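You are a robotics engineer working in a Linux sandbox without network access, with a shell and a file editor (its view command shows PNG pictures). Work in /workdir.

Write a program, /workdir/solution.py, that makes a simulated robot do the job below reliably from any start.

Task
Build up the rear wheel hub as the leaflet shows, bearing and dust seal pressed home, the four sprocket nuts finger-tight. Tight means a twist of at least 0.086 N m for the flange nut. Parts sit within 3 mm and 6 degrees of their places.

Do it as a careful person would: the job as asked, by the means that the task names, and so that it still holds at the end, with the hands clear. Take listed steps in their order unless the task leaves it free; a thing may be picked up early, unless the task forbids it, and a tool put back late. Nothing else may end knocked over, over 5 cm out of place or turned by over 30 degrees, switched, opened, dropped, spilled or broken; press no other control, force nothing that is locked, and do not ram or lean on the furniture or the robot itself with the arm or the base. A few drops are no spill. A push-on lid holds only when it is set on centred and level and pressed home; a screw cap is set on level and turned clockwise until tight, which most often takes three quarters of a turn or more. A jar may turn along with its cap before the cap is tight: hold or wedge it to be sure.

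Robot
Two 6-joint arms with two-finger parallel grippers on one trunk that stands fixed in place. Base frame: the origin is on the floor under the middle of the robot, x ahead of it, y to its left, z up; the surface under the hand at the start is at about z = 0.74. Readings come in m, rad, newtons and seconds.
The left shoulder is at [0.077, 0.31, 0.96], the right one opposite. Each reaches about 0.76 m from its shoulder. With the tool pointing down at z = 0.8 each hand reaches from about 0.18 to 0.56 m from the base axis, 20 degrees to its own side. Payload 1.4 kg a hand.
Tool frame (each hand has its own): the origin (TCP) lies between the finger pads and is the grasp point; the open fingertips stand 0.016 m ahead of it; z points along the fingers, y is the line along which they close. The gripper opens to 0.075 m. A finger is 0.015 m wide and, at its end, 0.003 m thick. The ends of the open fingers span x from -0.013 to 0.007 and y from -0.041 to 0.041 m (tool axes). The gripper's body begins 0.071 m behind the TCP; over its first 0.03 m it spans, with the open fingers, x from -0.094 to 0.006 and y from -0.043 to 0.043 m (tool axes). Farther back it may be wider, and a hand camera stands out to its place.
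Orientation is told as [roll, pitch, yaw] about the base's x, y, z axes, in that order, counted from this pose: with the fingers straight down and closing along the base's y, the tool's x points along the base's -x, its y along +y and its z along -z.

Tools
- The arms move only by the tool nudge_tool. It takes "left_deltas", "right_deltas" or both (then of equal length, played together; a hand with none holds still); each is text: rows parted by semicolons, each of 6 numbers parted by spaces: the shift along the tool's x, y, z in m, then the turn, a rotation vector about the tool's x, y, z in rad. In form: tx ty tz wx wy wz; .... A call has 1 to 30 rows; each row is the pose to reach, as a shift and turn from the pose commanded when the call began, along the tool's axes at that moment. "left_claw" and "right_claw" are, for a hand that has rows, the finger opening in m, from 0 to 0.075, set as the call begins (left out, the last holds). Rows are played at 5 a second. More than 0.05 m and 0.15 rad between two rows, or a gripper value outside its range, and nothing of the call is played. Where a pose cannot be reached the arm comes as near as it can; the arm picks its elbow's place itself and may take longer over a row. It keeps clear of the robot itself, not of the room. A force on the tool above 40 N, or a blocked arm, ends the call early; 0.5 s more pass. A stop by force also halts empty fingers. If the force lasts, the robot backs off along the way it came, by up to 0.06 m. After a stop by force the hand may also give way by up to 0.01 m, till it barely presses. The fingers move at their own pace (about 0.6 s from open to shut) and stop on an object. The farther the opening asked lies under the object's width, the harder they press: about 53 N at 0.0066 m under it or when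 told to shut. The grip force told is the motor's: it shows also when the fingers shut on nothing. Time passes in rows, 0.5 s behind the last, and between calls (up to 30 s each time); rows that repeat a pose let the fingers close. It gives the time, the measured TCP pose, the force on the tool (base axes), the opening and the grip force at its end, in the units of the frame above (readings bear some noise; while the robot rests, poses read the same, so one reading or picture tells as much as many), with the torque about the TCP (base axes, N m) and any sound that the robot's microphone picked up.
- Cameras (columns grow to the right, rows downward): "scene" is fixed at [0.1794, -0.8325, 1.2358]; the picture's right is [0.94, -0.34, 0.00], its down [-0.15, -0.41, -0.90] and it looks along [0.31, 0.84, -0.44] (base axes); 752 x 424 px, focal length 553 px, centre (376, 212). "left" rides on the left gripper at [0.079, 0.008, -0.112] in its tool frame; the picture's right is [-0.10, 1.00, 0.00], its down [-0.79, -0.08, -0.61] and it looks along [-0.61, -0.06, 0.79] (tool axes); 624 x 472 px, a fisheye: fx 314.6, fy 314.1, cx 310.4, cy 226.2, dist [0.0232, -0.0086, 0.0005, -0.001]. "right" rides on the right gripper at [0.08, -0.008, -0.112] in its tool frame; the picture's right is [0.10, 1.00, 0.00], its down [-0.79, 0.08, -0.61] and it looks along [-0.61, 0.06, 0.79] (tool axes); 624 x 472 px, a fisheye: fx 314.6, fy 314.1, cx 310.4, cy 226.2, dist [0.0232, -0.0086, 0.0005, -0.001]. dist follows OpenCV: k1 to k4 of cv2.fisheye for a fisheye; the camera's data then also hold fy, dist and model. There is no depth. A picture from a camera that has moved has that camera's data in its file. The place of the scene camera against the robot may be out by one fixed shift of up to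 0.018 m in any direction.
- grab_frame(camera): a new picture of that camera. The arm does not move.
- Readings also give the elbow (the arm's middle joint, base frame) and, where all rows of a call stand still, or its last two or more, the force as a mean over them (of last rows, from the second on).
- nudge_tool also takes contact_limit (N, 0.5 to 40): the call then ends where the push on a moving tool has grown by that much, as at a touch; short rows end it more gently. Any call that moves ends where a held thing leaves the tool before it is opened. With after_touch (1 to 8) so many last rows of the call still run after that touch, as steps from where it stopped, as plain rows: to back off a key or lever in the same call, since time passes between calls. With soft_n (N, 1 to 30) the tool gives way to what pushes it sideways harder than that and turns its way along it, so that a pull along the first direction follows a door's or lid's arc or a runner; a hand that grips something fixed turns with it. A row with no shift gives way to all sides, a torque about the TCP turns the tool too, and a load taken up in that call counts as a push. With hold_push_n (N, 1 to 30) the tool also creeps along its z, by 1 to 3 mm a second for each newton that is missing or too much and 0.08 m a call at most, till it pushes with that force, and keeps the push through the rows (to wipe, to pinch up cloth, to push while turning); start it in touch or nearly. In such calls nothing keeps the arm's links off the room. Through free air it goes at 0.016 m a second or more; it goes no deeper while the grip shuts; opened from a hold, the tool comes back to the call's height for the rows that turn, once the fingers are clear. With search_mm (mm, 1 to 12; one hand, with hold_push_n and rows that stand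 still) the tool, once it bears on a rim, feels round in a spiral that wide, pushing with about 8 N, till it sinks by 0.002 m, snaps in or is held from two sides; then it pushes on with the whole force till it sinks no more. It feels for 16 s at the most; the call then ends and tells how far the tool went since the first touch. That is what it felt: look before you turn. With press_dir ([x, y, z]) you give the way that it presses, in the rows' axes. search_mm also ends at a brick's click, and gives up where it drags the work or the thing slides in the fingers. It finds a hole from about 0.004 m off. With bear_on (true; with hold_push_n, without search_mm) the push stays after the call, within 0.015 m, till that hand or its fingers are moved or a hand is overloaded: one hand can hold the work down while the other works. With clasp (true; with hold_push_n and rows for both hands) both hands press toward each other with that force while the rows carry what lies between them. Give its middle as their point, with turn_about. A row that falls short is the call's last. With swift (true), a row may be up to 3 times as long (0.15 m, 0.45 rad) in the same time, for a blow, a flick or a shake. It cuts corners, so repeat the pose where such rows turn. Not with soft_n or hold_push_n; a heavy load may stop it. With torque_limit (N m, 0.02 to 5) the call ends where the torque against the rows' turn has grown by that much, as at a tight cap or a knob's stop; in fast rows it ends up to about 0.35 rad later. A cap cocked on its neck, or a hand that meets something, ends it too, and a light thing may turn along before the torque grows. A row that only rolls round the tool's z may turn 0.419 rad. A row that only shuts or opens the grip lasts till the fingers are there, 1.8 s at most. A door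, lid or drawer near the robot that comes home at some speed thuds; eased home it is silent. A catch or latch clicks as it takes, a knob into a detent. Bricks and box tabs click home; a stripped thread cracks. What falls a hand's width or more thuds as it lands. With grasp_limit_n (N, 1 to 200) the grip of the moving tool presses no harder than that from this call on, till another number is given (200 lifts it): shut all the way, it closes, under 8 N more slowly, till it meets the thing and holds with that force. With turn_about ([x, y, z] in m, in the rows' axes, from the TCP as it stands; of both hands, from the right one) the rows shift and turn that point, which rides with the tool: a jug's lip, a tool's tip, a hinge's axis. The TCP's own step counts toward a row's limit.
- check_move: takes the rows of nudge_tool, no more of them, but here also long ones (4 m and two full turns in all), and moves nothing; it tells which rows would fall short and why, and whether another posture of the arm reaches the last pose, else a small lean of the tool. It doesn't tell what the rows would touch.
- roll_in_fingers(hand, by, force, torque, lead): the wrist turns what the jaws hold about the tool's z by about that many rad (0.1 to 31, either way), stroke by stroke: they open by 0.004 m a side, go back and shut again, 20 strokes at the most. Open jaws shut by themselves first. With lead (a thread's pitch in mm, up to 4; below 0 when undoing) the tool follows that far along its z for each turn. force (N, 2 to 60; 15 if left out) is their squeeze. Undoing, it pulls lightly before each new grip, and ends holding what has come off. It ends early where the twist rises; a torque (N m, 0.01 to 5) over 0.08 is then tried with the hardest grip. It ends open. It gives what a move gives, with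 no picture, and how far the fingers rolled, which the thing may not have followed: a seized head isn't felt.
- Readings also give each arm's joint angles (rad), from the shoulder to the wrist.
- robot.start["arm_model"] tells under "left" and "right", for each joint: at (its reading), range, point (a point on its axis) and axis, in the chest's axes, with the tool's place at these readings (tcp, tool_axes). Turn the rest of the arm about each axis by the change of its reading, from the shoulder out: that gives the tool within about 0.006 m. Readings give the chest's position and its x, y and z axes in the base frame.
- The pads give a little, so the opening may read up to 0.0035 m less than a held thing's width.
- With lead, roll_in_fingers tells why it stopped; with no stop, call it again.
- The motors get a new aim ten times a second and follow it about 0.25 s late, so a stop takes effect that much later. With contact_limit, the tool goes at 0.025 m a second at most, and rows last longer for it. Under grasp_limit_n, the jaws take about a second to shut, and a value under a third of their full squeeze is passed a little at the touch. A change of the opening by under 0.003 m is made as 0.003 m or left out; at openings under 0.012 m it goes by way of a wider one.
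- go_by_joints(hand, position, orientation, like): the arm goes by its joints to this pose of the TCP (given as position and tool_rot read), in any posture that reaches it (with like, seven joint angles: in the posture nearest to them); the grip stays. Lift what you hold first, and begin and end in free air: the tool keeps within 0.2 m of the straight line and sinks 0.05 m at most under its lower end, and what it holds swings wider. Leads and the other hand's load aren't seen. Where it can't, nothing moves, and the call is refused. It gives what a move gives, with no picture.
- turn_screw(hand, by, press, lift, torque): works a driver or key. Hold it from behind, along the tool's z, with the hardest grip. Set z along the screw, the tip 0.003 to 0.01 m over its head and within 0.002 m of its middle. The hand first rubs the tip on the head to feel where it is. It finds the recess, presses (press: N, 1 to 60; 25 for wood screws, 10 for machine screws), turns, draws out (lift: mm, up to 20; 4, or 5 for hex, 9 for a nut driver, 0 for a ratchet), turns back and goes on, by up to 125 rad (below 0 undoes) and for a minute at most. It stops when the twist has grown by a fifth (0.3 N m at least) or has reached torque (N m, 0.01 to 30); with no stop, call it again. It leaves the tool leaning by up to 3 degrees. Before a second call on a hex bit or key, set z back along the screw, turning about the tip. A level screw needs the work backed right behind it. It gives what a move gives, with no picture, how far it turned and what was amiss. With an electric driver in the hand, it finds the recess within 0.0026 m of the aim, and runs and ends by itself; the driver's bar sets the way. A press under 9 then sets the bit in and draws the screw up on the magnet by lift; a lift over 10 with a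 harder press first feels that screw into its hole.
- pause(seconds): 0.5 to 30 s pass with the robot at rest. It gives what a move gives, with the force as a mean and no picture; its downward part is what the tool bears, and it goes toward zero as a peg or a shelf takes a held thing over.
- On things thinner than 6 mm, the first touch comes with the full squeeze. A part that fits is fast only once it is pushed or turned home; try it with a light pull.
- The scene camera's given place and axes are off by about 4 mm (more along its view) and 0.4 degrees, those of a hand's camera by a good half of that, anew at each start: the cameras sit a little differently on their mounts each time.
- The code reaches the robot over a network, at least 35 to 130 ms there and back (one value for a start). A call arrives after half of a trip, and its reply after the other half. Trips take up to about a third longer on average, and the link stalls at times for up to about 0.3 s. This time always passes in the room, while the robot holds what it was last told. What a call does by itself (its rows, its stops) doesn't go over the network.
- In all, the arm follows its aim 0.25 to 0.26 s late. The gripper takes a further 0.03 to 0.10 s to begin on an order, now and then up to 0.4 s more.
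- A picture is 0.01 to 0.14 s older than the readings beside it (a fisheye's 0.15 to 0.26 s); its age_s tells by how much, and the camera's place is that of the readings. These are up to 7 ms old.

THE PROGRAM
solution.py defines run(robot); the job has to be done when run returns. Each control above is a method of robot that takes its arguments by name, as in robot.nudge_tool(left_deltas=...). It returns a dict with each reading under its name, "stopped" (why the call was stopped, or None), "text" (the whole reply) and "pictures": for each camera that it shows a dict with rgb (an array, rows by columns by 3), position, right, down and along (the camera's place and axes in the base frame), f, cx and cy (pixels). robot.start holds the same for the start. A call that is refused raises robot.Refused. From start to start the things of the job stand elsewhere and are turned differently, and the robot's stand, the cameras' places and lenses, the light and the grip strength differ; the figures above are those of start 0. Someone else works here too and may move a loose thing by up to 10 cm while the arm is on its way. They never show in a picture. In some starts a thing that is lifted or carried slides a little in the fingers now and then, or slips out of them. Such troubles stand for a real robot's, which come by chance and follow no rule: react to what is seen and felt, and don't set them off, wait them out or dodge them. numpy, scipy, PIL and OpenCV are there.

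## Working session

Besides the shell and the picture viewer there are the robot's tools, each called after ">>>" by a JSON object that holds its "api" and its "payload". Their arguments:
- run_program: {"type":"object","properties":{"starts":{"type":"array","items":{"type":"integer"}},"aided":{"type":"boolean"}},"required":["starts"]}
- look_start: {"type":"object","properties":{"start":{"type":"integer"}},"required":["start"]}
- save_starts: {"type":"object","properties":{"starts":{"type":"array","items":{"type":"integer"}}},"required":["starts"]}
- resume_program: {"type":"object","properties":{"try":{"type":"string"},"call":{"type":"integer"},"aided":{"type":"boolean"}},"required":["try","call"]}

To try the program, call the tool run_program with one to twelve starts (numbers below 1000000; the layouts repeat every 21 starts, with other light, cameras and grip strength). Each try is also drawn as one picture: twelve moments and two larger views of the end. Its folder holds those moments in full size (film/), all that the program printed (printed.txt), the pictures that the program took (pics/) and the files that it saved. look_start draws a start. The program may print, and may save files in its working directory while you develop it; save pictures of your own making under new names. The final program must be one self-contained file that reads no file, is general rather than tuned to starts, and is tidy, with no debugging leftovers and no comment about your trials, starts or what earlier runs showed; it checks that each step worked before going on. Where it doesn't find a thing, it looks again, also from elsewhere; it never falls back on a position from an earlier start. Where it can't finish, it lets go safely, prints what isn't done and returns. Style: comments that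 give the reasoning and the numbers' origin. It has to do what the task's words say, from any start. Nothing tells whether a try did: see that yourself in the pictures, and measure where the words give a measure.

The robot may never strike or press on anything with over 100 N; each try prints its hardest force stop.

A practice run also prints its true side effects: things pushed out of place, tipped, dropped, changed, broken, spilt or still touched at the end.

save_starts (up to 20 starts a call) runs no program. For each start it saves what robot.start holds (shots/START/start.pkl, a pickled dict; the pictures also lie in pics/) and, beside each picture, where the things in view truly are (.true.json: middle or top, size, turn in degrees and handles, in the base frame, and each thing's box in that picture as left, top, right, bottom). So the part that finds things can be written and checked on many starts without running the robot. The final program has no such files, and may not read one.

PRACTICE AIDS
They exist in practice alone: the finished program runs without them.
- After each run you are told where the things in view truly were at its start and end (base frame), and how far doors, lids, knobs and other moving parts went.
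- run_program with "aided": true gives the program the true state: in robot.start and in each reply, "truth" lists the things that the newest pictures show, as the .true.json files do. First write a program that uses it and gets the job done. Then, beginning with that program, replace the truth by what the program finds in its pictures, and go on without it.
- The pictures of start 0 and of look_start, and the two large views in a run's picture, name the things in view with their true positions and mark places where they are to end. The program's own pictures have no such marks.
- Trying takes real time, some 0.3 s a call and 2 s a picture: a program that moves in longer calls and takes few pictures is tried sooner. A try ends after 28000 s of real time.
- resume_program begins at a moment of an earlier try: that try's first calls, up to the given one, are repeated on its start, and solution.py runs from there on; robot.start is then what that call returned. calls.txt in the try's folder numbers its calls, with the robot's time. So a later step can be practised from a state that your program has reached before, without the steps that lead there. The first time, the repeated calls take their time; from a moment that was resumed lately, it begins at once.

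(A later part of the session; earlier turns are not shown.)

```bash
cd /workdir; cat src/g_*.py
```

```text
# ---------------------------------------------------------------- the job

Plan = collections.namedtuple("Plan", "cost hand part grasp width goal")
# Heights of a part's foot over that of its base (the hub, later the carrier), in mm: at home, where it is lined up,
# where it is let down to, and below which it has gone in.
Seat = collections.namedtuple("Seat", "home hover low inside")
SEATS = {TUBES: Seat(15, 53.5, 41, 46.5), BEARINGS: Seat(50, 66, 54, 60.9), DAMPERS: Seat(38, 66.5, 46, 56), CARRIERS: Seat(45.5, 66, 45, 50),
         SPROCKETS: Seat(24.3, 46, 35, 40), NUTS: Seat(30.3, 45.5, 35, 39.5), SEALS: Seat(29, 42, 32, 36), COLLARS: Seat(29, 42, 28, 33)}
POCKETS = [turn(z=yaw + np.pi / 4) @ shift(POCKET * MM) for yaw in QUARTERS]
CROSSWISE = [shift(*np.array(STUDS[index]) * MM) for index in (0, 2, 1, 3)]
SURVEY = [(0.4, 0.45), (0.64, 0.45), (0.68, 0.16), (0.54, 0.02), (0.4, 0.13)]     # places to look at, on each hand's side
NUT_RANGE = 0.42                 # within this of a shoulder, upright fingers reach all studs of the hub
PITCH, STROKE = 1.25 * MM, 120 * DEG


class Job:
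    def __init__(self, robot):
        self.bench, readings = Bench(), dict(robot.start)
        self.refusal = robot.Refused
        self.hands = [Hand(robot, side, readings, self.bench) for side in SHOULDERS]
        self.base = None             # the part that the next ones are lined up with
        self.site = None             # where the hub is to be built up
        self.rack = None             # where the sprocket's rack is

    def use(self, hand):
        """Gets the other hand out of the way."""
        for other in self.hands:
            if other is not hand:
                other.park()
        return hand

    def nearest_hand(self, place):
        return min(self.hands, key=lambda hand: hand.range(place))

    # -- getting to know the arms and the bench

    def get_bearings(self):
        self.bench.parts, calibration, views = [], Calibration(self.hands), []
        for hand in self.hands:
            views += [self.use(hand).look_at((x, y * np.sign(SHOULDERS[hand.side][1]), TABLE), (0.33, 0.38, 0.44)) for x, y in SURVEY]
        for view in views[::2]:
            calibration.add_fingers(view)
        hub = self.spot_hub(views, calibration)
        for hand in self.hands[::-1]:
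            views += self.circle_hub(self.use(hand), hub, calibration)
        self.map_bench(views, hub)
        # Parts to both sides of the hub extend the calibration over the bench.
        for part in self.bench.all(CARRIERS) + self.bench.all(DAMPERS):
            for view in self.bench.best_views(views, part.kind, part.pose, part)[:8]:
                fit = self.bench.refine(view, part.shape, part.pose, spread(10, 10, 5, 8), 8, part)
                if fit.match > SURE:
                    calibration.add(view, fit, part)
        misses = calibration.solve()
        LOG("cal", np.percentile(misses, (50, 75, 90, 100)), len(misses))
        if np.median(misses) > 20:
            raise Setback("the pictures don't agree on where the arms are")
        self.map_bench(views, hub)
        LOG("missing", [kind.name for kind in self.bench.missing()], self.bench.leaflet)

    def spot_hub(self, views, calibration):
        """Finds the hub while the cameras' places are still degrees off."""
        found = []
        for view in sorted(views, key=lambda view: abs(view.eye[1])):
            for _, guess in itertools.islice(self.bench.patches([view], HUBS), 4):
                if self.bench.best_views([view], HUBS, guess):
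                    found.append((view.seek(HUB, guess, 30, HUBS.yaws()[::3], (0.9, 1, 1.1)), view))
            if found and max(fit.match for fit, _ in found) > SURE:
                fit, view = max(found, key=lambda pair: pair[0].match)
                self.base = Part(HUBS, fit.pose)
                self.bench.parts.append(self.base)
                calibration.add(view, fit, self.base)
                calibration.solve()
                return self.base
        raise Setback("the hub isn't to be seen")

    def circle_hub(self, hand, hub, calibration):
        """Looks at the hub from postures that differ as much as they can, and calibrates the arm on it."""
        poses = hand.vantages(hub.pose[:3, 3] + 0.05 * UP, (0.2, 0.25, 0.3), (-1.1, -0.55, 0, 0.55, 1.1), (-0.8, 0, 0.8))
        poses = poses[(poses[:, 2, 3] > TABLE + 0.135) & (poses[:, 2, 2] < -np.cos(0.65))]
        joints, order, views = hand.solve(poses) * [2, 2, 2, 1.5, 1.5, 0.7], [0], []
        while len(order) < min(8, len(poses)):
            order.append(length(joints[:, None] - joints[order]).min(axis=1).argmax())
        for pose in poses[sorted(order, key=lambda index: joints[index, 5]) if len(poses) else []]:
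            hand.travel(pose, 0.05, rest=4)
            view = hand.look()
            fit = view.seek(HUB, hub.pose, 60, (-0.12, 0, 0.12), (0.9, 1, 1.1))
            LOG("circle", hand.side, fit.match, offset(hub.pose, fit.pose))
            if fit.match > SURE:
                calibration.add(view, fit, hub)
                calibration.add_fingers(view)
                calibration.solve()
                views.append(view)
        if len(views) < 5:
            raise Setback("too few views of the hub")
        return views

    def map_bench(self, views, hub):
        for view in views:
            view.locate()
        self.bench.parts = [hub]
        self.bench.chart(views)
        self.bench.search(views)
        self.rack = next((part.pose[:2, 3] for part in self.bench.all(SPROCKETS)), None)

    def find(self, kind, count):
        """Looks until so many parts of a kind are known: where one was last or may be, then all over the bench."""
        views, seen = [], []
        anywhere = [np.array([x, y]) for x in (0.4, 0.55, 0.7) for y in np.arange(-0.6, 0.55, 0.18)]
        while len(self.bench.all(kind)) < count:
            hints = [place for _, which, place in sorted(self.bench.hints, key=lambda hint: -hint[0]) if which is kind]
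            others = sorted(anywhere, key=lambda place: length(place - seen[0]) if seen else -self.bench.gaps(place))
            places = [place for place in hints + others if all(length(place - done) > 0.04 for done in seen)]
            if not places:
                raise Setback(f"no {kind.name} is to be found")
            seen.append(places[0])
            try:
                views.append(self.use(self.nearest_hand(places[0])).look_at((*places[0], TABLE)))
            except Setback as setback:
                print(setback)
                continue
            self.bench.review(views[-1])
            self.bench.search(views[-3:])
            LOG("find", kind.name, places[0], [kind.name for kind in self.bench.missing()])
        if kind is HUBS:
            self.base = self.bench.all(HUBS)[0]

    # -- making room

    def way_gaps(self, places, start, end):
        """How far places lie from the strip that the hub sweeps between two points."""
        run = end - start
        along = np.clip(dot(places - start, run) / (dot(run, run) + 1e-9), 0, 1)
        return length(places - start - along[..., None] * run) - HUBS.radius

    def in_the_way(self, sites):
        """For each loose part: whether it keeps the hub from being drawn to each of these sites."""
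        start, blocking = self.base.pose[:2, 3], {}
        for part in self.bench.parts:
            if part is not self.base:
                blocking[part] = np.any([(self.way_gaps(disc[:2], start, sites) < disc[2] + 0.012) | (length(sites - disc[:2]) < HUBS.radius + disc[2] + 0.02)
                                         for disc in part.discs()], axis=0)
        return blocking

    def choose_site(self):
        """A place where one hand reaches all studs upright and the other as much as can be, with few parts in the way."""
        main = self.nearest_hand(np.mean([part.pose[:2, 3] for part in self.bench.parts if part.kind in (HUBS, NUTS, CARRIERS, SPROCKETS)], axis=0))
        other = self.hands[1 - self.hands.index(main)]
        sites, margins = GRID[::2, ::2][self.bench.margin[::2, ::2] > 0.06], self.bench.margin[::2, ::2][self.bench.margin[::2, ::2] > 0.06]
        costs = (200 * np.maximum(main.range(sites) - NUT_RANGE + 0.005, 0) + 25 * np.maximum(other.range(sites) - 0.46, 0)
                 + 60 * np.maximum(0.08 - margins, 0) + 2 * length(sites - self.base.pose[:2, 3]))
        costs += sum(blocks * (1 + part.kind.weight / 3) for part, blocks in self.in_the_way(sites).items())
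        self.site = sites[costs.argmin()]
        LOG("site", self.site, costs.min(), self.base.pose[:2, 3])

    def spots(self, part):
        """Free places for a part in all its turns, as costs and poses; those near the hub's site cost least."""
        places, radius = GRID[::8, ::8], part.kind.radius
        room = np.minimum(self.bench.gaps(places, part), self.way_gaps(places, self.base.pose[:2, 3], self.site) - 0.015) - radius
        if self.rack is not None:
            room = np.minimum(room, length(places - self.rack) - radius - 0.11)
        edge, way = self.bench.margin[::8, ::8] - radius, length(places - part.pose[:2, 3])
        far = np.min([hand.range(places) + max(hand.range(self.site) - 0.48, 0) * 2 for hand in self.hands], axis=0)
        costs = 6 * np.maximum(far - 0.44, 0) + 15 * np.maximum(0.05 - room, 0) + 10 * np.maximum(0.03 - edge, 0) + 0.5 * way
        free = (room > 0.02) & (edge > 0.012) & (way > 0.04) & (far < 0.68)
        spins = ALL_TURNS[::2]
        return np.repeat(costs[free], len(spins)), np.array([upright((*place, TABLE)) @ spins for place in places[free]]).reshape(-1, 4, 4)

    def plans(self, hands, part, starts, goals, extra=0, leans=LEANS, rough=False):
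        """From each pose in `starts`, the easiest way to take a part and bring it to one of the goals, which may cost `extra`."""
        grasps, widths, leans, prices = part.kind.grasps(leans, rough)
        # A part that has to be taken off the hub again can't keep the fingers clear of the hub.
        but = [part] + [other for other in self.bench.parts if other.fitted and part.level > TABLE]
        plans = [Plan(np.inf, *[None] * 5)] * len(starts)
        for hand in hands:
            def taking(picks):
                return hand.effort(starts[:, None] @ grasps[picks], widths[picks] + GAP, 0.03, *but)

            def putting(picks):
                return (hand.effort(goals[:, None] @ grasps[picks], widths[picks] + 0.01, 0.02, *but).T + extra).T

            # The end with the fewer poses tells which grasps of each lean are worth trying at the other.
            costs = prices + (taking if len(starts) < len(goals) else putting)(slice(None)).min(axis=0)
            few = 200 // max(len(starts), len(goals)) + 3
            picks = [index for value in set(leans) for index in np.argsort(np.where(leans == value, costs, np.inf))[:few]
                     if leans[index] == value and np.isfinite(costs[index])]
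            if picks:
                ends = putting(picks)
                for start, totals in enumerate(taking(picks) + prices[picks] + ends.min(axis=0)):
                    best = totals.argmin()
                    if totals[best] < plans[start].cost:
                        plans[start] = Plan(totals[best], hand, part, grasps[picks[best]], widths[picks[best]], goals[ends[:, best].argmin()])
        return plans

    def set_aside(self, part, onward=None, depth=2):
        """Moves a part to a free place from where `onward` costs little; if the fingers can't get at it, its nearest neighbour."""
        costs, goals = self.spots(part)
        if len(goals):
            costs += np.minimum([plan.cost for plan in onward(part, goals)], 2.5) * 1.5 if onward else 0
            for best in np.array_split(costs.argsort(), len(costs) // 500 + 1):
                plan, = self.plans(self.hands, part, part.pose[None], goals[best], costs[best], rough=True)
                if plan.hand:
                    LOG("ferry", plan)
                    self.use(plan.hand).take(part, plan.grasp, plan.width)
                    return plan.hand.set_down(plan.goal)
        neighbours = [other for other in self.bench.parts if other is not part and other is not self.base and not other.fitted]
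        if not depth or not neighbours:
            raise Setback(f"no way to take the {part.kind.name}")
        return self.set_aside(min(neighbours, key=lambda other: length(other.pose[:2, 3] - part.pose[:2, 3]) - other.kind.radius), None, depth - 1)

    def draw_hub_near(self):
        """The hub stands beyond the reach of upright fingers, so it is slid to the front of the bench."""
        self.find(HUBS, 1)
        self.choose_site()
        for _ in range(14):
            hub = self.base
            blocking = [part for part, blocks in self.in_the_way(self.site).items() if blocks]
            if length(hub.pose[:2, 3] - self.site) < 0.008:
                hub.fitted = True
                return
            if blocking:
                self.set_aside(min(blocking, key=lambda part: part.kind.weight + part.pose[0, 3]))
                continue
            yaws = np.arange(-2, 3) * 0.3
            goals = np.array([upright((*self.site, TABLE), yaw_of(hub.pose) + yaw) for yaw in yaws])
            plan, = self.plans(self.hands, hub, hub.pose[None], goals, 0.3 * abs(yaws))
            if not plan.hand:
                raise Setback("no way to take hold of the hub")
            LOG("drag", plan)
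            hand = self.use(plan.hand)
            hand.take(hub, plan.grasp, plan.width)
            start = hand.pose() @ hand.grip
            run = offset(start, plan.goal) * [1, 1, 0, 0, 0, 1]
            hand.creep(*[moved(start, run * share) @ inverse(hand.grip) for share in np.linspace(0, 1, 12)[1:]], pace=8 * MM)
            hand.creep(moved(start, run) @ inverse(hand.grip))
            hand.bear(0)
            hand.let_go(levelled(hand.pose() @ hand.grip, TABLE))
            hand.rise()
            hand.sight(hub, 15)
        raise Setback("the hub doesn't get to its place")

    # -- fitting parts

    def see_base(self, view, pixels, *near):
        """Takes the base's pose from a view, and that of the parts on it along with it."""
        base, others = self.base, self.bench.around(self.base.pose, self.base) + list(near)
        if base.shape is CROWN:
            others = [other for other in others if other[0] is not SPROCKET]
        guess = levelled(base.pose, base.level)
        fit = view.fit(base.shape, view.slide(base.shape, guess, pixels, others), spread(3, 2, 0.6, 3), others, reach=5)
        if fit.match < DOUBTFUL:
            fit = view.seek(base.shape, guess, 130, np.arange(-40, 45, 10) * DEG, (0.9, 1, 1.1), others)
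            if fit.match < DOUBTFUL + 0.1:
                raise Setback("the hub isn't where it was")
        change = fit.pose @ inverse(base.pose)
        for part in self.bench.parts:
            if part.fitted:
                part.pose = change @ part.pose
        return fit

    def fetch(self, kind, places, hands, leans):
        """Takes a part that can go to one of these places on the base. Returns the hand, and the place as the part will have it."""
        seat, spins = SEATS[kind], ALL_TURNS if kind is NUTS else kind.likenesses()

        def onward(part, starts):
            goals = np.concatenate([self.base.pose @ place @ shift(z=seat.hover * MM) @ spins for place in places])
            return self.plans(hands, part, starts, goals, leans=leans)

        for _ in range(5):
            self.find(kind, sum(part.fitted for part in self.bench.all(kind)) + 1)
            loose = [part for part in self.bench.all(kind) if not part.fitted]
            plan = min((onward(part, part.pose[None])[0] for part in loose), key=lambda plan: plan.cost)
            if plan.cost < 1.0:
                LOG("fetch", plan)
                self.use(plan.hand).take(plan.part, plan.grasp, plan.width)
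                return plan.hand, inverse(self.base.pose) @ plan.goal @ shift(z=-seat.hover * MM)
            self.set_aside(min(loose, key=lambda part: length(part.pose[:2, 3] - self.site)), onward)
        raise Setback(f"no way to bring the {kind.name}")

    def gauge(self, hand, place, pixels=5, view=None):
        """From one view: the held part's pose relative to its place."""
        view = view or hand.look()
        held = hand.see_held(view, *self.bench.around(self.base.pose))
        base = self.see_base(view, pixels, (hand.part.shape, held.pose))
        relative = inverse(self.base.pose @ place) @ held.pose
        LOG("gauge", relative, held, base, view, hand)
        return relative

    def insert(self, hand, place):
        """Lines the held part up over its place and lets it down until it has gone in."""
        kind, seat = hand.part.kind, SEATS[hand.part.kind]
        keyed = kind.turns and kind is not NUTS

        def goal():
            return self.base.pose @ place @ shift(z=seat.hover * MM)

        self.gauge(hand, place, 25, hand.carry_over(goal()))
        for _ in range(4):
            for tolerance in np.array([0.6, 0.7, 0.8, 1.0, 1.2, 1.6]) * MM:
                hand.arrive(goal() @ inverse(hand.grip))
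                miss = self.gauge(hand, place)
                if length(miss[:2, 3]) + keyed * abs(yaw_of(miss)) * 0.02 < tolerance and abs(miss[2, 3] - seat.hover * MM) < 3 * MM:
                    break
            hand.creep(shift(z=seat.low * MM - miss[2, 3]) @ hand.pose())
            hand.bear(2)
            for radius in (1.2 * MM, 2.2 * MM, None):
                if self.gauge(hand, place)[2, 3] < seat.inside * MM:
                    return
                if radius:
                    here = hand.pose()
                    hand.creep(*[shift(radius * np.cos(a), radius * np.sin(a), -MM) @ here for a in np.arange(9) * np.pi / 4], shift(z=-2 * MM) @ here)
                    hand.bear(2)
        raise Setback(f"the {kind.name} doesn't go in")

    def height_of(self, hand, part, place):
        """Looks at a part that is in its place, and returns how far above home it sits (None, if it isn't there)."""
        view, home = hand.look(), SEATS[part.kind].home * MM
        self.see_base(view, 15)
        others = self.bench.around(part.pose, part)
        fits = [view.fit(part.shape, self.base.pose @ place @ shift(z=home + lift * MM) @ turn(z=yaw), spread(0.4, 2, 1.5, 1 + 9 * (part.kind is NUTS)), others, reach=4)
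                for lift in (0, 2.5, 5, 8) for yaw in (NUTS.yaws() if part.kind is NUTS else [0])]
        fit = max(fits, key=lambda fit: fit.match)
        height = (inverse(self.base.pose) @ fit.pose)[2, 3] - home
        LOG("height", part, height, fit, view, [round(fit.match, 2) for fit in fits])
        if fit.match < DOUBTFUL:
            return None
        part.pose = fit.pose
        return height

    def press(self, hand, point, forces, opening, yaw=None):
        """Presses on a point with the fingertips, harder and harder until it snaps. Returns their height over the base's foot."""
        spins = ALL_TURNS if yaw is None else [turn(z=yaw), turn(z=yaw + np.pi)]
        poses = np.array([shift(*point) @ spin @ tool_pose((0, 0, 0), 0, lean) @ shift(z=-TIPS) for lean in LEANS[:7] for spin in spins])
        costs = hand.effort(shift(z=0.02) @ poses, opening, 0.005, *self.fitted()) + 3 * length(poses[:, :2, 2])
        pose = poses[costs.argmin()]
        hand.travel(shift(z=0.015) @ pose, opening, rest=0)
        hand.arrive(shift(z=8 * MM) @ pose)
        hand.creep(shift(z=-2 * MM) @ pose)
        for force in forces:
            stop = hand.bear(force)
            LOG("press", force, hand.snapped, offset(pose, hand.pose()))
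            if stop or hand.snapped:
                break
        hand.bear(2)
        view = hand.look()
        self.see_base(view, 10)
        height = apply(inverse(self.base.pose) @ view.tool, hand.outline(opening))[:, 2].min()
        LOG("tips", height / MM)
        hand.bear(0)
        hand.rise()
        return height

    def fitted(self):
        return [part for part in self.bench.parts if part.fitted]

    def seat(self, kind, places):
        """Puts a part of this kind into one of these places, and sees that it is home."""
        hand, place = self.fetch(kind, places, self.hands, LEANS[:{SPROCKETS: 10, SEALS: 4}.get(kind, 6)])
        hand.snapped = False
        self.insert(hand, place)
        home = SEATS[kind].home * MM
        part = hand.let_go(self.base.pose @ place @ shift(z=home))
        part.fitted = True
        hand.rise()
        for attempt in range(3):
            top = apply(self.base.pose @ place, (0, 0, home + part.shape.height))
            if kind is DAMPERS:
                # Black in a dark pocket shows its height poorly, and it often hangs on a rib: it is pushed down and felt for.
                height = self.press(hand, top, (3, 6 + 5 * attempt), 0.03, yaw_of(part.pose)) - home - part.shape.height
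                if abs(height) < 2 * MM:
                    return part
                continue
            height = self.height_of(hand, part, place)
            if height is None:
                break
            if height < 1.5 * MM and (hand.snapped or kind not in (BEARINGS, SEALS) or attempt == 2):
                return part
            if kind in (BEARINGS, SEALS):
                self.press(hand, top + height * UP, (4, 10, 16, 22, 28, 34, 38), 27 * MM)
            else:
                self.press(hand, top + height * UP, (3, 6), 0.8 * kind.radius, yaw_of(part.pose))
        self.bench.lose(part)
        raise Setback(f"the {kind.name} doesn't sit right")

    def fit_damper(self):
        filled = [part.pose[:2, 3] for part in self.bench.all(DAMPERS) if part.fitted]
        self.seat(DAMPERS, [place for place in POCKETS if all(length((self.base.pose @ place)[:2, 3] - at) > 0.02 for at in filled)])

    def fit_carrier(self):
        self.base = self.seat(CARRIERS, [np.eye(4)])
        self.base.level = TABLE + SEATS[CARRIERS].home * MM

    def fit_sprocket(self):
        self.seat(SPROCKETS, [np.eye(4)])
        self.base.shape = CROWN

    def fit_nut(self):
        """Sets a nut on the next stud and runs it down, a third of a turn a stroke."""
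        stud = CROSSWISE[sum(part.fitted for part in self.bench.all(NUTS)) % 4]
        at = (self.base.pose @ stud)[:3, 3]
        hand = self.nearest_hand(self.site)
        # A stroke is centred on the middle of the wrist's roll. There the arm reaches least far, and may need a little lean.
        ahead = heading(at - SHOULDERS[hand.side])
        lean = next((lean for lean in LEANS[:3] if hand.slack(tool_pose(at + 0.075 * UP, ahead, lean)) > 0.1), LEANS[3])
        self.fetch(NUTS, [stud], [hand], (lean,))
        facing = heading(-inverse(hand.grip)[:3, 0])
        place = stud @ turn(z=ahead + STROKE / 2 - facing - yaw_of(self.base.pose))
        self.insert(hand, place)
        foot = (inverse(self.base.pose) @ hand.pose() @ hand.grip)[2, 3]
        grasp, centred = inverse(hand.grip), tool_pose((0, 0, 5.5 * MM), facing, lean) @ shift(z=-TIPS)
        nut, hand.part = hand.part, None
        nut.pose, nut.fitted = self.base.pose @ place @ shift(z=foot), True
        self.bench.parts.append(nut)
        home = SEATS[NUTS].home * MM
        for count in range(32):
            def swept(angle):
                return self.base.pose @ place @ shift(z=max(foot - PITCH * angle / (2 * np.pi), home)) @ turn(z=-angle) @ grasp

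            tight = self.twist(hand, swept, 3 if count else 0)
            grasp = centred
            if tight:
                hand.move([hand.aim] * 4, 0.022)
                hand.rise()
                height = self.height_of(hand, nut, stud)
                if height is not None and height < 1.5 * MM:
                    return
                break
            foot -= PITCH * STROKE / (2 * np.pi)
            hand.move([hand.aim] * 2 + hand.through([hand.solve(swept(angle)) for angle in np.r_[np.linspace(STROKE, 0, 17)[1:], 0]], 0.02), 0.022)
            if count % 3 == 0:
                height = self.height_of(hand, nut, stud)
                foot = foot if height is None else home + height
            LOG("stroke", count, foot - home, offset(swept(0), hand.pose()))
        self.bench.lose(nut)
        raise Setback("the nut doesn't run down")

    @staticmethod
    def twist(hand, swept, wait):
        """One stroke with the fingers shut. Returns whether the nut has become tight."""
        angles = np.r_[np.linspace(0, STROKE, 17)[1:], STROKE]
        path = [hand.aim] * wait + hand.through([hand.solve(swept(angle)) for angle in angles], 0.02)
        while hand.play(path, 0, torque_limit=0.15):
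            # The roll joint gives 0.1 rad per N m and has 0.1 N m of friction: a lag of 0.033 rad is a twist of over 0.2 N m.
            here = hand.pose()
            for angle in np.arange(1, 13) * 0.025:
                hand.move([hand.solve(here @ turn(z=angle))] * 2)
                LOG("lag", angle, (hand.aim - hand.joints())[5], hand.readings[hand.side + "_wrist_torque"][2])
                if (hand.aim - hand.joints())[5] > 0.033:
                    return True
            turned = offset(hand.pose(), swept(0))[5]
            path = hand.through([hand.solve(swept(angle)) for angle in angles if angle > min(turned, STROKE - 0.01)], 0.02)
        return False

    # -- carrying on after setbacks

    def recover(self):
        """Frees the hands: a part that is still held is stood on the bench."""
        for hand in self.hands:
            part = hand.part
            if part and (abs(hand.opening() - hand.width) > 5 * MM or part.kind is HUBS):
                self.bench.lose(hand.let_go(hand.pose() @ hand.grip))
            elif part:
                hand.rise()
                costs, goals = self.spots(part)
                hand.set_down(goals[(costs + hand.effort(goals @ inverse(hand.grip), hand.width + 0.01, 0.02)).argmin()])
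            elif hand.readings[hand.side + "_grip_force"] > 3:
                hand.play([hand.aim] * 4, hand.opening() + GAP, grasp_limit_n=200)
            hand.rise()

    def persevere(self, step):
        """Does a step, with fresh tries after setbacks. Returns whether it got done."""
        for _ in range(7):
            try:
                self.recover()
                step()
                return True
            except (Setback, self.refusal) as setback:
                print("Setback:", setback)
        return False

    def withdraw(self):
        for hand in self.hands:
            hand.park()

    def steps(self):
        """The leaflet's steps, in its order."""
        centre = [np.eye(4)]
        return ([("finding the parts", self.get_bearings), ("drawing the hub near", self.draw_hub_near),
                 ("distance tube", lambda: self.seat(TUBES, centre)), ("bearing", lambda: self.seat(BEARINGS, centre))]
                + [(f"damper {number}", self.fit_damper) for number in (1, 2, 3, 4)]
                + [("carrier", self.fit_carrier), ("sprocket", self.fit_sprocket)]
                + [(f"nut {number}", self.fit_nut) for number in (1, 2, 3, 4)]
                + [("dust seal", lambda: self.seat(SEALS, centre)), ("collar", lambda: self.seat(COLLARS, centre))])


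def run(robot):
    job = Job(robot)
    left = job.steps()
    while left and job.persevere(left[0][1]):
        print("Done:", left.pop(0)[0])
    job.persevere(job.withdraw)
    print("Not done: " + ", ".join(name for name, _ in left) if left else "The hub is built up.")
```

```bash
cd /workdir; cat dev/log.py dev/mk.sh dev/ed.py dev/dry.py; cat dev/off.py | head -120
```

```text
# ---- development logger (never part of the final program)
import pickle, os, traceback, io
np.set_printoptions(precision=3,suppress=True,linewidth=200)
DEV=dict(n=0,t=0,truth=[],pic=0,step=0,job=None)
def W(*a):
    with open('log.txt','a') as f: print('#%d t%.0f'%(DEV['n'],DEV['t']),*a,file=f)
def mm(v): return '['+' '.join('%.1f'%x for x in np.ravel(v)*1e3)+']'
def six(v): return '['+' '.join('%.1f'%x for x in v*([1e3]*3+[57.3]*3))+']'
def extra(r): return ' | '.join(l for l in r['text'].split('\n') if not l.startswith(('time','left_','right_','chest','stops so far')) and 'joints allow' not in l and l)
class Spy:
    def __init__(s,robot): s.robot=robot; s.start=robot.start; s.Refused=robot.Refused
    def __getattr__(s,k):
        def f(**a):
            try: r=getattr(s.robot,k)(**a)
            except s.Refused as e: W('REFUSED',k,e); raise
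            DEV['n']+=1; DEV['t']=r.get('time',DEV['t'])
            if k=='grab_frame': DEV['truth']=r.get('truth') or []
            elif extra(r) and 'go_by' not in k: W('  said:',extra(r)[:200])
            return r
        return f
def draw(view,items,name=None,half=None,size=400):
    pts=[]
    for shape,pose,*o in items:
        e=view.seen_edges(shape,pose,o[0] if o else ())
        if len(e)==0: continue
        _,px,n,_=view.trace(e,pose); m,c=view.nearest_edges(px,n,2); pts.append(np.c_[px,(abs(m)<.6)&(c>.5)])
    pts=np.vstack(pts) if pts else np.array([[312,230,0.]])
    c=(pts[:,:2].max(0)+pts[:,:2].min(0))/2; hw=half or max(45,np.ptp(pts[:,:2],axis=0).max()/2+15); sc=size/2/hw
    M=np.array([[sc,0,size/2-c[0]*sc],[0,sc,size/2-c[1]*sc]]); im=cv2.warpAffine(view.rgb[...,::-1].copy(),M,(size,size),flags=cv2.INTER_CUBIC)
    for u in pts: cv2.circle(im,tuple(int(v) for v in (u[:2]@M[:,:2].T+M[:,2])*16),14,(0,255,0) if u[2] else (0,0,255),-1,cv2.LINE_AA,4)
    if name:
        os.makedirs('d',exist_ok=True); cv2.putText(im,name,(3,14),0,.5,(0,255,255),1); cv2.imwrite('d/'+name+'.jpg',im,[1,88])
    return im
class Pk(pickle.Pickler):
    def persistent_id(s,o):
        if isinstance(o,Spy): return 'robot'
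        if isinstance(o,(Kind,Shape)):
            for k,v in globals().items():
                if v is o: return k
        if isinstance(o,type) and o.__name__=='Refused': return 'refused'
        if isinstance(o,type) and globals().get(o.__name__) is o and o.__name__ in('Job','Hand','Bench','Part','View','Fit','Arm','Calibration'): return o.__name__
def dump(name,o):
    with open(name,'wb') as f: Pk(f).dump(o)
def load(name,robot=None):
    class U(pickle.Unpickler):
        def persistent_load(s,k): return robot if k=='robot' else getattr(robot,'Refused',None) if k=='refused' else globals()[k]
    return U(open(name,'rb')).load()
def keep(tag,view,**o):
    os.makedirs('k',exist_ok=True); v=View.__new__(View); v.__dict__={k:x for k,x in view.__dict__.items() if k not in('image','grain','colours','past_hand','arm')}
    dump('k/%04d_%s.pkl'%(DEV['n'],tag),dict(view=v,truth=DEV['truth'],**o))
TN=dict(sprocket='chain')
def true_of(kind,near):
    L=[t for t in DEV['truth'] if TN.get(kind.name,kind.name) in t['name'] and not(kind.name=='sprocket' and 'carrier' in t['name'])]
    if L:
        t=min(L,key=lambda t:length(np.array(t['centre'][:2])-near[:2])); return np.array([*t['centre'][:2],t['foot_top_z'][0]]),t
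    return None,None
def true_rel(part_kind,pose):
    J=DEV['job']; b,_=true_of(J.base.kind,J.base.pose[:3,3])
    if b is None: return ''
    p,t=true_of(part_kind,pose[:3,3]+b-J.base.pose[:3,3])
    return '' if p is None else 'TRUE-est %s h%.0f'%(mm((p-b)-(pose[:3,3]-J.base.pose[:3,3])),1e3*np.ptp(t['foot_top_z']))
def LOG(tag,*a):
    J=DEV['job']; name='%04d_%s'%(DEV['n'],tag)
    if tag in('ferry','drag','fetch'):
        p=a[0]; W(tag,p.part.kind.name,p.hand.side,'lean %.2f cost %.2f'%(np.arccos(min(1,-p.grasp[2,2])),p.cost),mm(p.part.pose[:2,3]),'->',mm(p.goal[:2,3]))
    elif tag=='gauge':
        rel,held,base,view,hand=a; W(tag,six(offset(np.eye(4),rel)),'m %.2f %.2f'%(held.match,base.match),'w%.1f'%(hand.opening()*1e3),true_rel(hand.part.kind,held.pose))
        draw(view,[(hand.part.shape,held.pose,J.bench.around(J.base.pose)),(J.base.shape,J.base.pose,J.bench.around(J.base.pose,J.base)+[(hand.part.shape,held.pose)])],name); keep(tag,view,held=hand.part,fit=held,parts=J.bench.parts,base=J.base)
    elif tag=='height':
        part,h,fit,view,ms=a; W(tag,part.kind.name,'%.1f tilt %.1f m %.2f'%(h*1e3,tilt_of(inverse(J.base.pose)@fit.pose)/DEG,fit.match),true_rel(part.kind,fit.pose))
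        draw(view,[(part.shape,fit.pose,J.bench.around(part.pose,part))],name); keep(tag,view,part=part,parts=J.bench.parts,base=J.base)
    elif tag=='sight':
        part,view,m,old=a; (m<.6 or length(offset(old,part.pose)[:3])>.0025) and W(tag,part.kind.name,'m %.2f moved'%m,six(offset(old,part.pose)),'z %.1f'%(1e3*(part.pose[2,3]-TABLE))); draw(view,[(part.shape,part.pose)],name)
    elif tag=='grip':
        hand,view,fit,grasp=a; W(tag,'w%.1f m %.2f'%(hand.opening()*1e3,fit.match),'off',six(offset(np.eye(4),grasp@hand.grip))); draw(view,[(hand.part.shape,fit.pose)],name)
    elif tag=='arrive':
        h,P=a
        with open('arrive.txt','a') as f: _print(DEV['n'],int(h.side=='left'),h.part.kind.weight if h.part else 0,h.arrivals,*np.r_[P[:3,3],offset(h.pose(),P),h.trim].round(5),file=f)
    elif tag=='held':
        hand,view,fit,guess=a
        if length(offset(guess,fit.pose)[:3])>.001 or fit.match<.55: W('  held m %.2f slid'%fit.match,six(offset(guess,fit.pose))); draw(view,[(hand.part.shape,fit.pose)],name)
    elif tag in('circle','press','stroke','miss'): W(tag,*[six(x) if isinstance(x,np.ndarray) else '%.4g'%x if isinstance(x,float) else x for x in a])
    else: W(tag,*['%.4g'%x if isinstance(x,float) else x for x in a])
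_print=print
def print(*a,**k):
    if not k: W('>>',*a)
    if k or not str(a[0]).startswith('Done'): _print(*[str(x)[:110] for x in a] if not k else a,**k)
def run(robot):
    R=Spy(robot); cfg=eval(open('/workdir/dev/cfg.txt').read())
    if cfg.get('resume'):
        S=load(cfg['resume'],R); job=S['job']; DEV.update(n=S['n'],step=S['step']); job.refusal=R.Refused; exec(cfg.get('fix',''))
    else: job=Job(R)
    DEV['job']=job; left=job.steps()[DEV['step']:cfg.get('until')]
    try:
        while left and job.persevere(left[0][1]):
            print('Done:',left.pop(0)[0]); DEV['step']+=1
            r=job.hands[0].readings; r.pop('pictures',None); dump('ck%02d.pkl'%DEV['step'],dict(job=job,n=DEV['n'],step=DEV['step'])); W('CHECKPOINT',DEV['step'])
        job.persevere(job.withdraw)
    except Exception: _print(traceback.format_exc()[-700:]); W(traceback.format_exc())
    print('Not done: '+left[0][0] if left else 'ALL DONE','t=%.0f'%DEV['t'])
_run=run
def run(robot):
    cfg=eval(open('/workdir/dev/cfg.txt').read())
    if not cfg.get('exp'): return _run(robot)
    R=Spy(robot)
    if cfg.get('resume'): S=load(cfg['resume'],R); job=S['job']; DEV.update(n=S['n'],step=S['step']); job.refusal=R.Refused
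    else: job=Job(R)
    DEV['job']=job; g=dict(globals(),job=job,R=R); exec(open('/workdir/dev/'+cfg['exp']).read(),g)
#!/bin/bash
# dev build: mk.sh "{'until':3}"   final build: mk.sh final
cd /workdir
if [ "$1" = final ]; then cat src/[a-z]_*.py | grep -v '^ *LOG(' > solution.py; else echo "${1:-dict()}" > dev/cfg.txt; cat src/[a-z]_*.py dev/log.py > solution.py; fi
python -m py_compile solution.py
def sub(f,a,b):
    import glob
    f=glob.glob('/workdir/src/'+f+'_*.py')[0] if len(f)==1 else f
    s=open(f).read(); assert s.count(a)==1,(f,a[:70],s.count(a)); open(f,'w').write(s.replace(a,b))
def between(f,a,b,new):
    import glob
    f=glob.glob('/workdir/src/'+f+'_*.py')[0] if len(f)==1 else f
    s=open(f).read(); assert s.count(a)==1,(f,a[:70],s.count(a)); i=s.index(a); j=s.index(b,i+1) if b else len(s); open(f,'w').write(s[:i]+new+s[j:])
# offline dry run of the planner on the true layouts
from off import *
import off
R=pickle.load(open('/workdir/dev/benches.pkl','rb')); KN={k.name:k for k in KINDS}
start=pickle.load(open('/workdir/shots/0/start.pkl','rb'))
class FR:
    class Refused(Exception): pass
FR.start=start
log=[]
def LOG(tag,*a):
    if tag in('ferry','drag','fetch'):
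        p=a[0]; lean=np.arccos(min(1,-p.grasp[2,2])); log.append('%s%s.%s(%.1f,%.1f)'%({'ferry':'>>','drag':'==','fetch':''}[tag],p.part.kind.name[:3],p.hand.side[0],lean,p.cost))
    if tag=='site': log.append('site%s c%.1f from%s'%(a[0].round(2),a[1],a[2].round(2)))
off.LOG=LOG
def put(self,path,claw=None,**o):
    self.aim=path[-1]; P=shift(*SHOULDERS[self.side])@forward(self.aim)
    self.readings[self.side+'_position']=P[:3,3]; self.readings[self.side+'_tool_rot']=Rotation.from_matrix(P[:3,:3]@DOWNWARD).as_euler('xyz')
    if claw is not None and not self.part: self.readings[self.side+'_grip_width']=max(claw,0)
    self.rows=getattr(self,'rows',0)+len(path)+3
    c=self.clearance(self.true_pose(np.array(path)),self.opening(),*[p for p in self.bench.parts if p.fitted or p is getattr(self,'tgt',None)]).min()
    if c<0: log.append('HIT%.0f'%(c*1e3))
Arm.play=put; Arm.anchor=lambda s:setattr(s,'adrift',False); Hand.give=lambda s,j,f,point=0:np.zeros(6)
def take(self,part,grasp,width):
    self.tgt=part; depth=part.shape.height-apply(grasp,(0,0,TIPS))[2]
    hover=self.within_reach(shift(z=max(depth+.03,.05))@part.pose@grasp); self.travel(hover,min(width+GAP,.075),rest=0); self.arrive(hover); self.arrive(part.pose@grasp)
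    self.readings[self.side+'_grip_width']=width; self.bench.parts.remove(part); self.part,self.grip,self.width=part,inverse(grasp),width
Hand.take=take; Hand.look=lambda s:None; Hand.see_held=lambda s,*a:None; Hand.sight=lambda s,*a:None
def seat(self,kind,places):
    hand,place=self.fetch(kind,places,self.hands if kind is not NUTS else [self.nearest_hand(self.site)],LEANS[:{SPROCKETS: 10, SEALS: 4,NUTS:1}.get(kind, 6)]); S=SEATS[kind]; g=self.base.pose@place@shift(z=S.hover*MM); hand.carry_over(g); hand.arrive(g@inverse(hand.grip)); hand.arrive(shift(z=(S.low-S.hover)*MM)@g@inverse(hand.grip))
    part=hand.let_go(self.base.pose@place@shift(z=S.home*MM)); part.fitted=True; hand.rise(); return part
Job.seat=seat
Job.fit_nut=lambda s:s.seat(NUTS,[CROSSWISE[sum(p.fitted for p in s.bench.all(NUTS))]])
def find(s,kind,n):
    if len(s.bench.all(kind))<n: raise KeyError(kind.name)
Job.find=find
ims=[]
for i in (list(map(int,sys.argv[1:])) or range(20)):
    r=R[i]; J=Job(FR); B=J.bench; log.clear(); t0=time.time()
    B.parts=[Part(KN[n],P) for n,P in r['parts']]; J.base=B.all(HUBS)[0]; J.rack=B.all(SPROCKETS)[0].pose[:2,3].copy() if B.all(SPROCKETS) else None
    if r['margin'] is not None: B.margin,B.leaflet=r['margin'],r['leaflet']
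    else:
        c=r['lf'][0]['centre'] if r['lf'] else (.8,0); B.leaflet=c[1]-.21,c[1]+.21,[0,c[0]-.098]; edge=min(.33,min(p.pose[0,3]-p.kind.radius*.5 for p in B.parts))
        B.margin=np.minimum(np.minimum(GRID[...,0]-edge,.55-abs(GRID[...,1])),B.off_leaflet(np.dstack([GRID,np.full(GRID.shape[:2],TABLE)])))
    for name,step in J.steps()[1:]:
        try: step()
        except Setback as e: log.append('!!%s: %s'%(name,e)); break
        except KeyError as e: log.append('(no %s)'%e)
    print(i,'%.0fs'%(time.time()-t0),'rows',sum(getattr(h,'rows',0) for h in J.hands),' '.join(log).replace('0.','.'),flush=True)
import sys,glob,pickle,time; sys.path.insert(0,'/workdir/dev')
exec(''.join(open(f).read() for f in sorted(glob.glob('/workdir/src/[a-z]_*.py'))))
np.set_printoptions(precision=4,suppress=True,linewidth=200)
class FakeArm:
    def __init__(s,cam,tool,side): s.cam,s.tool,s.side=cam,tool,side
    def true_pose(s,q): return s.tool
    def mount(s): return inverse(s.tool)@s.cam
def mkview(l,raw=False):
    cam,tool=l['raw'] if raw else (l['camera'],l['tool'])
    return View(dict(rgb=l['rgb'],f=l['focal'][0],fy=l['focal'][1],cx=l['centre'][0],cy=l['centre'][1],dist=l['bend'][:4][::-1]),FakeArm(cam,tool,l['side']),None,l['opening'])
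def sheet(ims,cols,name='/workdir/v/m.png',size=None):
    if size: ims=[cv2.resize(i,(size,size*i.shape[0]//i.shape[1]),interpolation=cv2.INTER_AREA) for i in ims]
    while len(ims)%cols: ims.append(ims[0]*0)
    cv2.imwrite(name,np.vstack([np.hstack(ims[i:i+cols]) for i in range(0,len(ims),cols)]))
SURV=[0,1,2,3,4,5,6,7,8,9,13,19]
def surv(i): return pickle.load(open(f'/workdir/runs/028_start{i}/survey.pkl','rb'))
def truth_pose(t):
    T=upright((*t['centre'][:2],t['foot_top_z'][0]),t['yaw']*DEG)
    return T
_x=open('/workdir/dev/xlib.py').read(); exec(_x[_x.index('def draw('):_x.index('def look_pose')])
import json
def loadpic(f):
    p={k:(np.array(v) if isinstance(v,list) else v) for k,v in json.load(open(f[:-4]+'.json')).items()}; p['rgb']=cv2.imread(f)[...,::-1].copy(); return p
def alltruth(i):
    out=[]
    for f in glob.glob(f'/workdir/shots/{i}/pics/*.true.json'):
        for t in json.load(open(f))['things']:
            if not any(t['name']==o['name'] and t['centre']==o['centre'] for o in out): out.append(t)
    return out
def rawarms(i):
    class FR: start=pickle.load(open(f'/workdir/shots/{i}/start.pkl','rb'))
    return {h:Arm(FR,h,dict(FR.start)) for h in SHOULDERS}
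def rawview(arms,f,opening=.05):
    a=arms[f[:-4].split('_')[-1]]; p=loadpic(f); return View(p,a,a.joints(camera_pose(p)@inverse(a.given_mount)),opening)
def LOG(*a): pass
_x=open('/workdir/dev/log.py').read(); exec(_x[_x.index('import pickle'):_x.index('def LOG')]); 
class NoRobot:
    class Refused(Exception): pass
def kload(f):
    K=load(f,NoRobot); v=K['view']; v.image=cv2.GaussianBlur(v.rgb.astype(np.float32),(0,0),.6); return K
```

```bash
cd /workdir/runs; for s in 1 4 5 19; do echo == $s; awk '/fetch sprocket/{p=1} /CHECKPOINT 10/{p=0} p' 033_start$s/log.txt | grep -v find | cut -c1-120 | head -22; done; grep -h tips 033_start*/log.txt | awk '{printf "%s ", $4}'; echo; grep -h -E "press|snap" 033_start1/log.txt | head -8
```

```text
== 1
#357 t533 fetch sprocket right lean 0.00 cost 0.28 [558.8 -226.2] -> [375.6 -26.0]
#365 t543 miss [-0.9 0.2 0.1 0.0 0.1 0.1]
#367 t546 grip w47.0 m 0.83 off [-0.2 -0.8 0.3 -0.3 0.2 -0.8]
#371 t553   held m 0.84 slid [-1.1 -1.0 -1.1 -2.7 1.5 0.9]
#371 t553 gauge [0.7 -3.1 50.1 0.6 2.4 0.1] m 0.84 0.75 w47.0 TRUE-est [-0.2 -0.0 -4.1] h14
#373 t555 gauge [-0.2 0.8 45.8 -0.0 -0.0 1.0] m 0.86 0.77 w47.0 TRUE-est [-0.5 0.8 -0.8] h7
#375 t557 gauge [0.3 -0.1 47.8 0.3 -0.4 -0.3] m 0.85 0.77 w47.0 TRUE-est [-0.1 0.1 -0.8] h8
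#378 t561 gauge [0.4 -0.5 36.8 0.1 -0.3 -0.1] m 0.76 0.75 w47.0 TRUE-est [-0.4 -0.4 -0.8] h8
#381 t563 height sprocket 0.8 tilt 0.1 m 0.77 TRUE-est [-0.4 -0.3 -0.1] h6
#381 t563 >> Done: sprocket
== 4
#440 t688 fetch sprocket right lean 0.49 cost 0.82 [656.7 -321.9] -> [444.2 -149.8]
#448 t698 miss [-0.6 -0.2 0.7 0.0 -0.0 0.0]
#450 t700 grip w46.1 m 0.89 off [-0.3 0.4 -0.1 0.7 -0.1 0.7]
#454 t708 gauge [-2.4 -1.3 51.6 0.3 -0.4 0.1] m 0.85 0.69 w45.9 TRUE-est [-0.6 0.6 0.4] h7
#456 t710 gauge [-1.6 -0.2 43.9 0.5 0.7 -0.2] m 0.89 0.59 w45.9 TRUE-est [-0.2 0.1 0.1] h7
#458 t713 gauge [1.6 0.3 46.3 -0.0 -0.4 0.1] m 0.88 0.68 w45.9 TRUE-est [-0.3 -0.6 -0.3] h7
#460 t715 gauge [1.4 0.6 45.9 0.2 -0.2 0.6] m 0.88 0.65 w45.9 TRUE-est [-0.1 0.1 0.1] h7
#462 t717 gauge [0.3 -0.1 46.7 0.1 0.1 0.1] m 0.88 0.66 w45.9 TRUE-est [-0.0 -0.2 0.3] h7
#465 t720 gauge [1.7 0.7 40.5 0.3 -0.0 0.6] m 0.86 0.58 w45.9 TRUE-est [-0.7 -0.1 0.5] h6
#468 t725 gauge [1.7 0.7 40.6 0.2 0.1 0.2] m 0.86 0.57 w45.9 TRUE-est [-0.5 -0.1 0.4] h6
#471 t729 gauge [1.6 0.9 40.5 0.1 0.2 0.0] m 0.88 0.58 w45.9 TRUE-est [-0.4 -0.1 0.5] h6
#473 t732 gauge [-1.5 -1.0 44.1 0.1 0.4 -0.1] m 0.87 0.60 w45.9 TRUE-est [0.7 -1.0 -0.1] h7
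#475 t734 gauge [0.6 -0.2 46.3 -0.1 0.1 -0.6] m 0.87 0.66 w45.9 TRUE-est [0.7 -0.0 -0.3] h7
#477 t736 gauge [0.1 0.2 46.3 0.1 0.1 0.3] m 0.89 0.64 w45.9 TRUE-est [0.2 -0.4 -0.3] h7
#480 t739 gauge [2.2 1.4 40.6 0.3 0.1 1.5] m 0.87 0.59 w45.9 TRUE-est [0.0 -0.8 0.4] h6
#483 t744 gauge [2.2 1.3 40.5 0.4 0.0 1.4] m 0.86 0.59 w45.9 TRUE-est [-0.0 -0.8 0.5] h6
#486 t748 gauge [2.3 1.3 40.5 0.3 0.0 -0.1] m 0.85 0.58 w45.9 TRUE-est [-0.1 -0.8 0.5] h6
#488 t750 gauge [-1.0 -0.0 44.4 -0.2 0.5 0.4] m 0.89 0.61 w45.9 TRUE-est [0.3 0.0 -0.4] h8
#490 t752 gauge [1.0 0.3 46.7 0.3 -0.2 0.4] m 0.86 0.68 w45.9 TRUE-est [0.3 -0.6 0.3] h7
#492 t755 gauge [-1.1 -1.0 45.3 0.0 0.4 -0.4] m 0.88 0.63 w45.9 TRUE-est [0.3 -0.1 -0.3] h8
#494 t757 gauge [0.8 0.6 45.5 0.1 0.0 0.5] m 0.89 0.65 w45.9 TRUE-est [0.6 0.1 0.5] h6
#496 t760 gauge [0.3 -0.5 46.8 0.0 -0.2 -0.7] m 0.87 0.67 w45.9 TRUE-est [-0.1 -0.8 0.2] h7
== 5
#419 t653 fetch sprocket right lean 0.49 cost 0.83 [652.9 -183.6] -> [417.6 -83.2]
#423 t659 sight sprocket m 0.86 moved [-0.6 -2.4 1.9 -0.7 -0.1 -0.2] z 10.6
#427 t664 miss [1.1 1.8 0.9 0.2 -0.2 -0.1]
#429 t666 miss [-1.6 0.9 -0.5 0.0 0.1 -0.1]
#431 t668 grip w45.9 m 0.86 off [-1.6 0.7 -1.6 0.2 0.3 2.8]
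#435 t675 gauge [-0.5 -0.6 53.4 -1.2 -0.2 -0.2] m 0.86 0.72 w45.9 TRUE-est [-0.5 -0.1 -0.3] h9
#437 t678 gauge [0.3 1.0 46.0 -0.1 0.2 1.4] m 0.89 0.70 w45.9 TRUE-est [-0.1 -0.2 1.0] h6
#439 t680 gauge [-1.1 -0.3 45.7 0.7 0.1 -1.2] m 0.87 0.68 w45.9 TRUE-est [0.3 0.5 0.3] h7
#441 t682 gauge [-3.2 1.4 53.2 0.4 0.2 20.2] m 0.86 0.56 w45.9 TRUE-est [0.3 1.4 -7.1] h6
#443 t687 gauge [2.2 0.3 40.9 -0.5 0.1 -2.9] m 0.87 0.63 w45.6 TRUE-est [-0.7 0.2 0.1] h7
#445 t689 gauge [-1.6 1.1 42.9 0.0 0.6 -1.9] m 0.86 0.61 w45.6 TRUE-est [-0.2 0.3 0.1] h7
#447 t691 gauge [0.2 0.5 48.6 0.2 -2.1 -0.5] m 0.86 0.45 w45.6 TRUE-est [-1.1 -2.7 -3.6] h7
#450 t694 gauge [6.3 -2.3 41.9 -0.1 -1.9 -0.3] m 0.89 0.55 w45.6 TRUE-est [-2.5 -4.1 -0.6] h6
#453 t699 gauge [8.2 -2.6 38.1 -0.1 0.0 0.2] m 0.87 0.59 w45.6 TRUE-est [-3.0 -4.3 2.9] h6
#456 t702 height sprocket 0.1 tilt 0.3 m 0.34 TRUE-est [3.7 2.5 16.6] h6
#456 t702 >> Setback: the sprocket doesn't sit right
#513 t814 >> Setback: no sprocket is to be found
#527 t835 sight seal m 0.84 moved [-2.0 -1.5 0.2 0.0 0.0 -0.0] z 0.2
#556 t880 >> Setback: no sprocket is to be found
#600 t949 >> Setback: no sprocket is to be found
#644 t1019 >> Setback: no sprocket is to be found
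#688 t1088 >> Setback: no sprocket is to be found
== 19
62.71 60.57 60.49 60.43 60.56 63.39 61.16 61.12 61.03 60.9 50.05 50.03 50.04 62.92 60.59 60.57 67.65 62.27 85.92 62.64 60.27 60.49 60.54 60.3 63.39 60.83 60.88 60.82 60.96 
#141 t238 press 4 False [-0.6 0.3 0.3 0.1 0.1 -0.2]
#142 t239 press 10 False [-1.2 -0.1 -1.4 0.0 0.0 -0.3]
#143 t240   said: heard: snap
#143 t240 press 16 True [-1.7 -0.7 -3.7 0.2 0.1 -0.3]
#179 t289 press 3 False [0.5 -1.2 0.4 -0.4 0.0 0.1]
#180 t290 press 6 False [-0.9 -2.3 -0.2 -0.6 0.3 -0.0]
#215 t338 press 3 False [0.4 -0.2 0.9 -0.3 -0.1 0.1]
#216 t339 press 6 False [0.7 -0.3 0.4 -0.2 -0.2 0.1]
```

```bash
cd /workdir/runs; for d in 033_start* 034_start*; do echo "$d: $(grep -h -E ">>" $d/log.txt | grep -v Done | head -4 | cut -c1-70 | tr '\n' ';')"; done; ls 033_start1 | head -30; cat 033_start1/printed.txt | tail -5
```

```text
033_start0: #186 t303 >> Setback: the damper slipped out of the fingers;#430 t617 >> Setback: the carrier doesn't go in;#509 t723 >> Setback: the carrier doesn't go in;#600 t846 >> Setback: the carrier doesn't go in;
033_start1: #235 t360 >> Setback: the fingers don't get round the damper;#651 t1157 >> Setback: the nut doesn't go in;#734 t1264 >> Setback: the nut doesn't go in;#811 t1364 >> Setback: the nut doesn't go in;
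033_start19: #149 t264 >> Setback: the tube doesn't sit right;#246 t475 >> Setback: no tube is to be found;#319 t622 >> Setback: no tube is to be found;#447 t834 >> Setback: no way to bring the tube;
033_start2: #358 t555 >> Setback: the damper doesn't sit right;#462 t699 >> Setback: no way to bring the damper;#560 t822 >> Setback: no way to bring the damper;#658 t946 >> Setback: no way to bring the damper;
033_start4: #762 t1502 >> Setback: the nut doesn't run down;#852 t1631 >> Setback: the nut doesn't go in;#927 t1728 >> Setback: the nut doesn't go in;#1006 t1831 >> Setback: the nut doesn't go in;
033_start5: #456 t702 >> Setback: the sprocket doesn't sit right;#513 t814 >> Setback: no sprocket is to be found;#556 t880 >> Setback: no sprocket is to be found;#600 t949 >> Setback: no sprocket is to be found;
034_start0: #160 t276 >> Setback 4 the bearing isn't where it was dt 0.0 ;#389 t585 >> Setback 14 the damper slipped out of the fingers dt 2.1 r;#393 t590 >>   tilted [];#486 t714 >> lifts 18 slips 1;
034_start10: #60 t140 >> Setback 0 the damper isn't where it was dt 0.0 ;#284 t475 >> Setback 9 the grip on the nut is 11.9 mm wide dt 0.0 ;#298 t493 >> Setback 10 the carrier slipped out of the fingers dt 2.3 ;#302 t498 >>   tilted [];
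034_start11: #189 t310 >> Setback 5 the grip on the nut is 12.0 mm wide dt 0.0 ;#197 t324 >> Setback 5 the collar isn't where it was dt 0.0 ;#514 t760 >> lifts 18 slips 0;
034_start12: #490 t735 >> lifts 18 slips 0;
034_start15: #259 t429 >> Setback 9 the collar slipped out of the fingers dt 2.3 ri;#263 t434 >>   tilted [];#474 t739 >> lifts 18 slips 1;
034_start16: #61 t152 >> Setback 0 the nut isn't where it was dt 0.0 ;#501 t784 >> lifts 18 slips 0;
034_start17: #488 t713 >> lifts 18 slips 0;
034_start3: #30 t54 >> Setback: too few views of the hub;#58 t110 >> Setback: too few views of the hub;#86 t166 >> Setback: too few views of the hub;#114 t226 >> Setback: too few views of the hub;
034_start6: #495 t766 >> lifts 18 slips 0;
034_start7: #495 t768 >> lifts 18 slips 0;
034_start8: #312 t480 >> Setback 10 the nut isn't where it was dt 0.0 ;#509 t741 >> lifts 18 slips 0;
034_start9: #308 t494 >> Setback 10 the damper isn't where it was dt 0.0 ;#501 t768 >> lifts 18 slips 0;
arrive.txt
calls.txt
ck01.pkl
ck02.pkl
ck03.pkl
ck04.pkl
ck05.pkl
ck06.pkl
ck07.pkl
ck08.pkl
ck09.pkl
ck10.pkl
ck11.pkl
ck12.pkl
d
film
film.png
k
log.txt
pics
printed.txt
solution.py
Setback: the nut doesn't go in
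Setback: the nut doesn't go in
Setback: the nut doesn't go in
Setback: the nut doesn't go in
Not done: nut 3 t=1814
```

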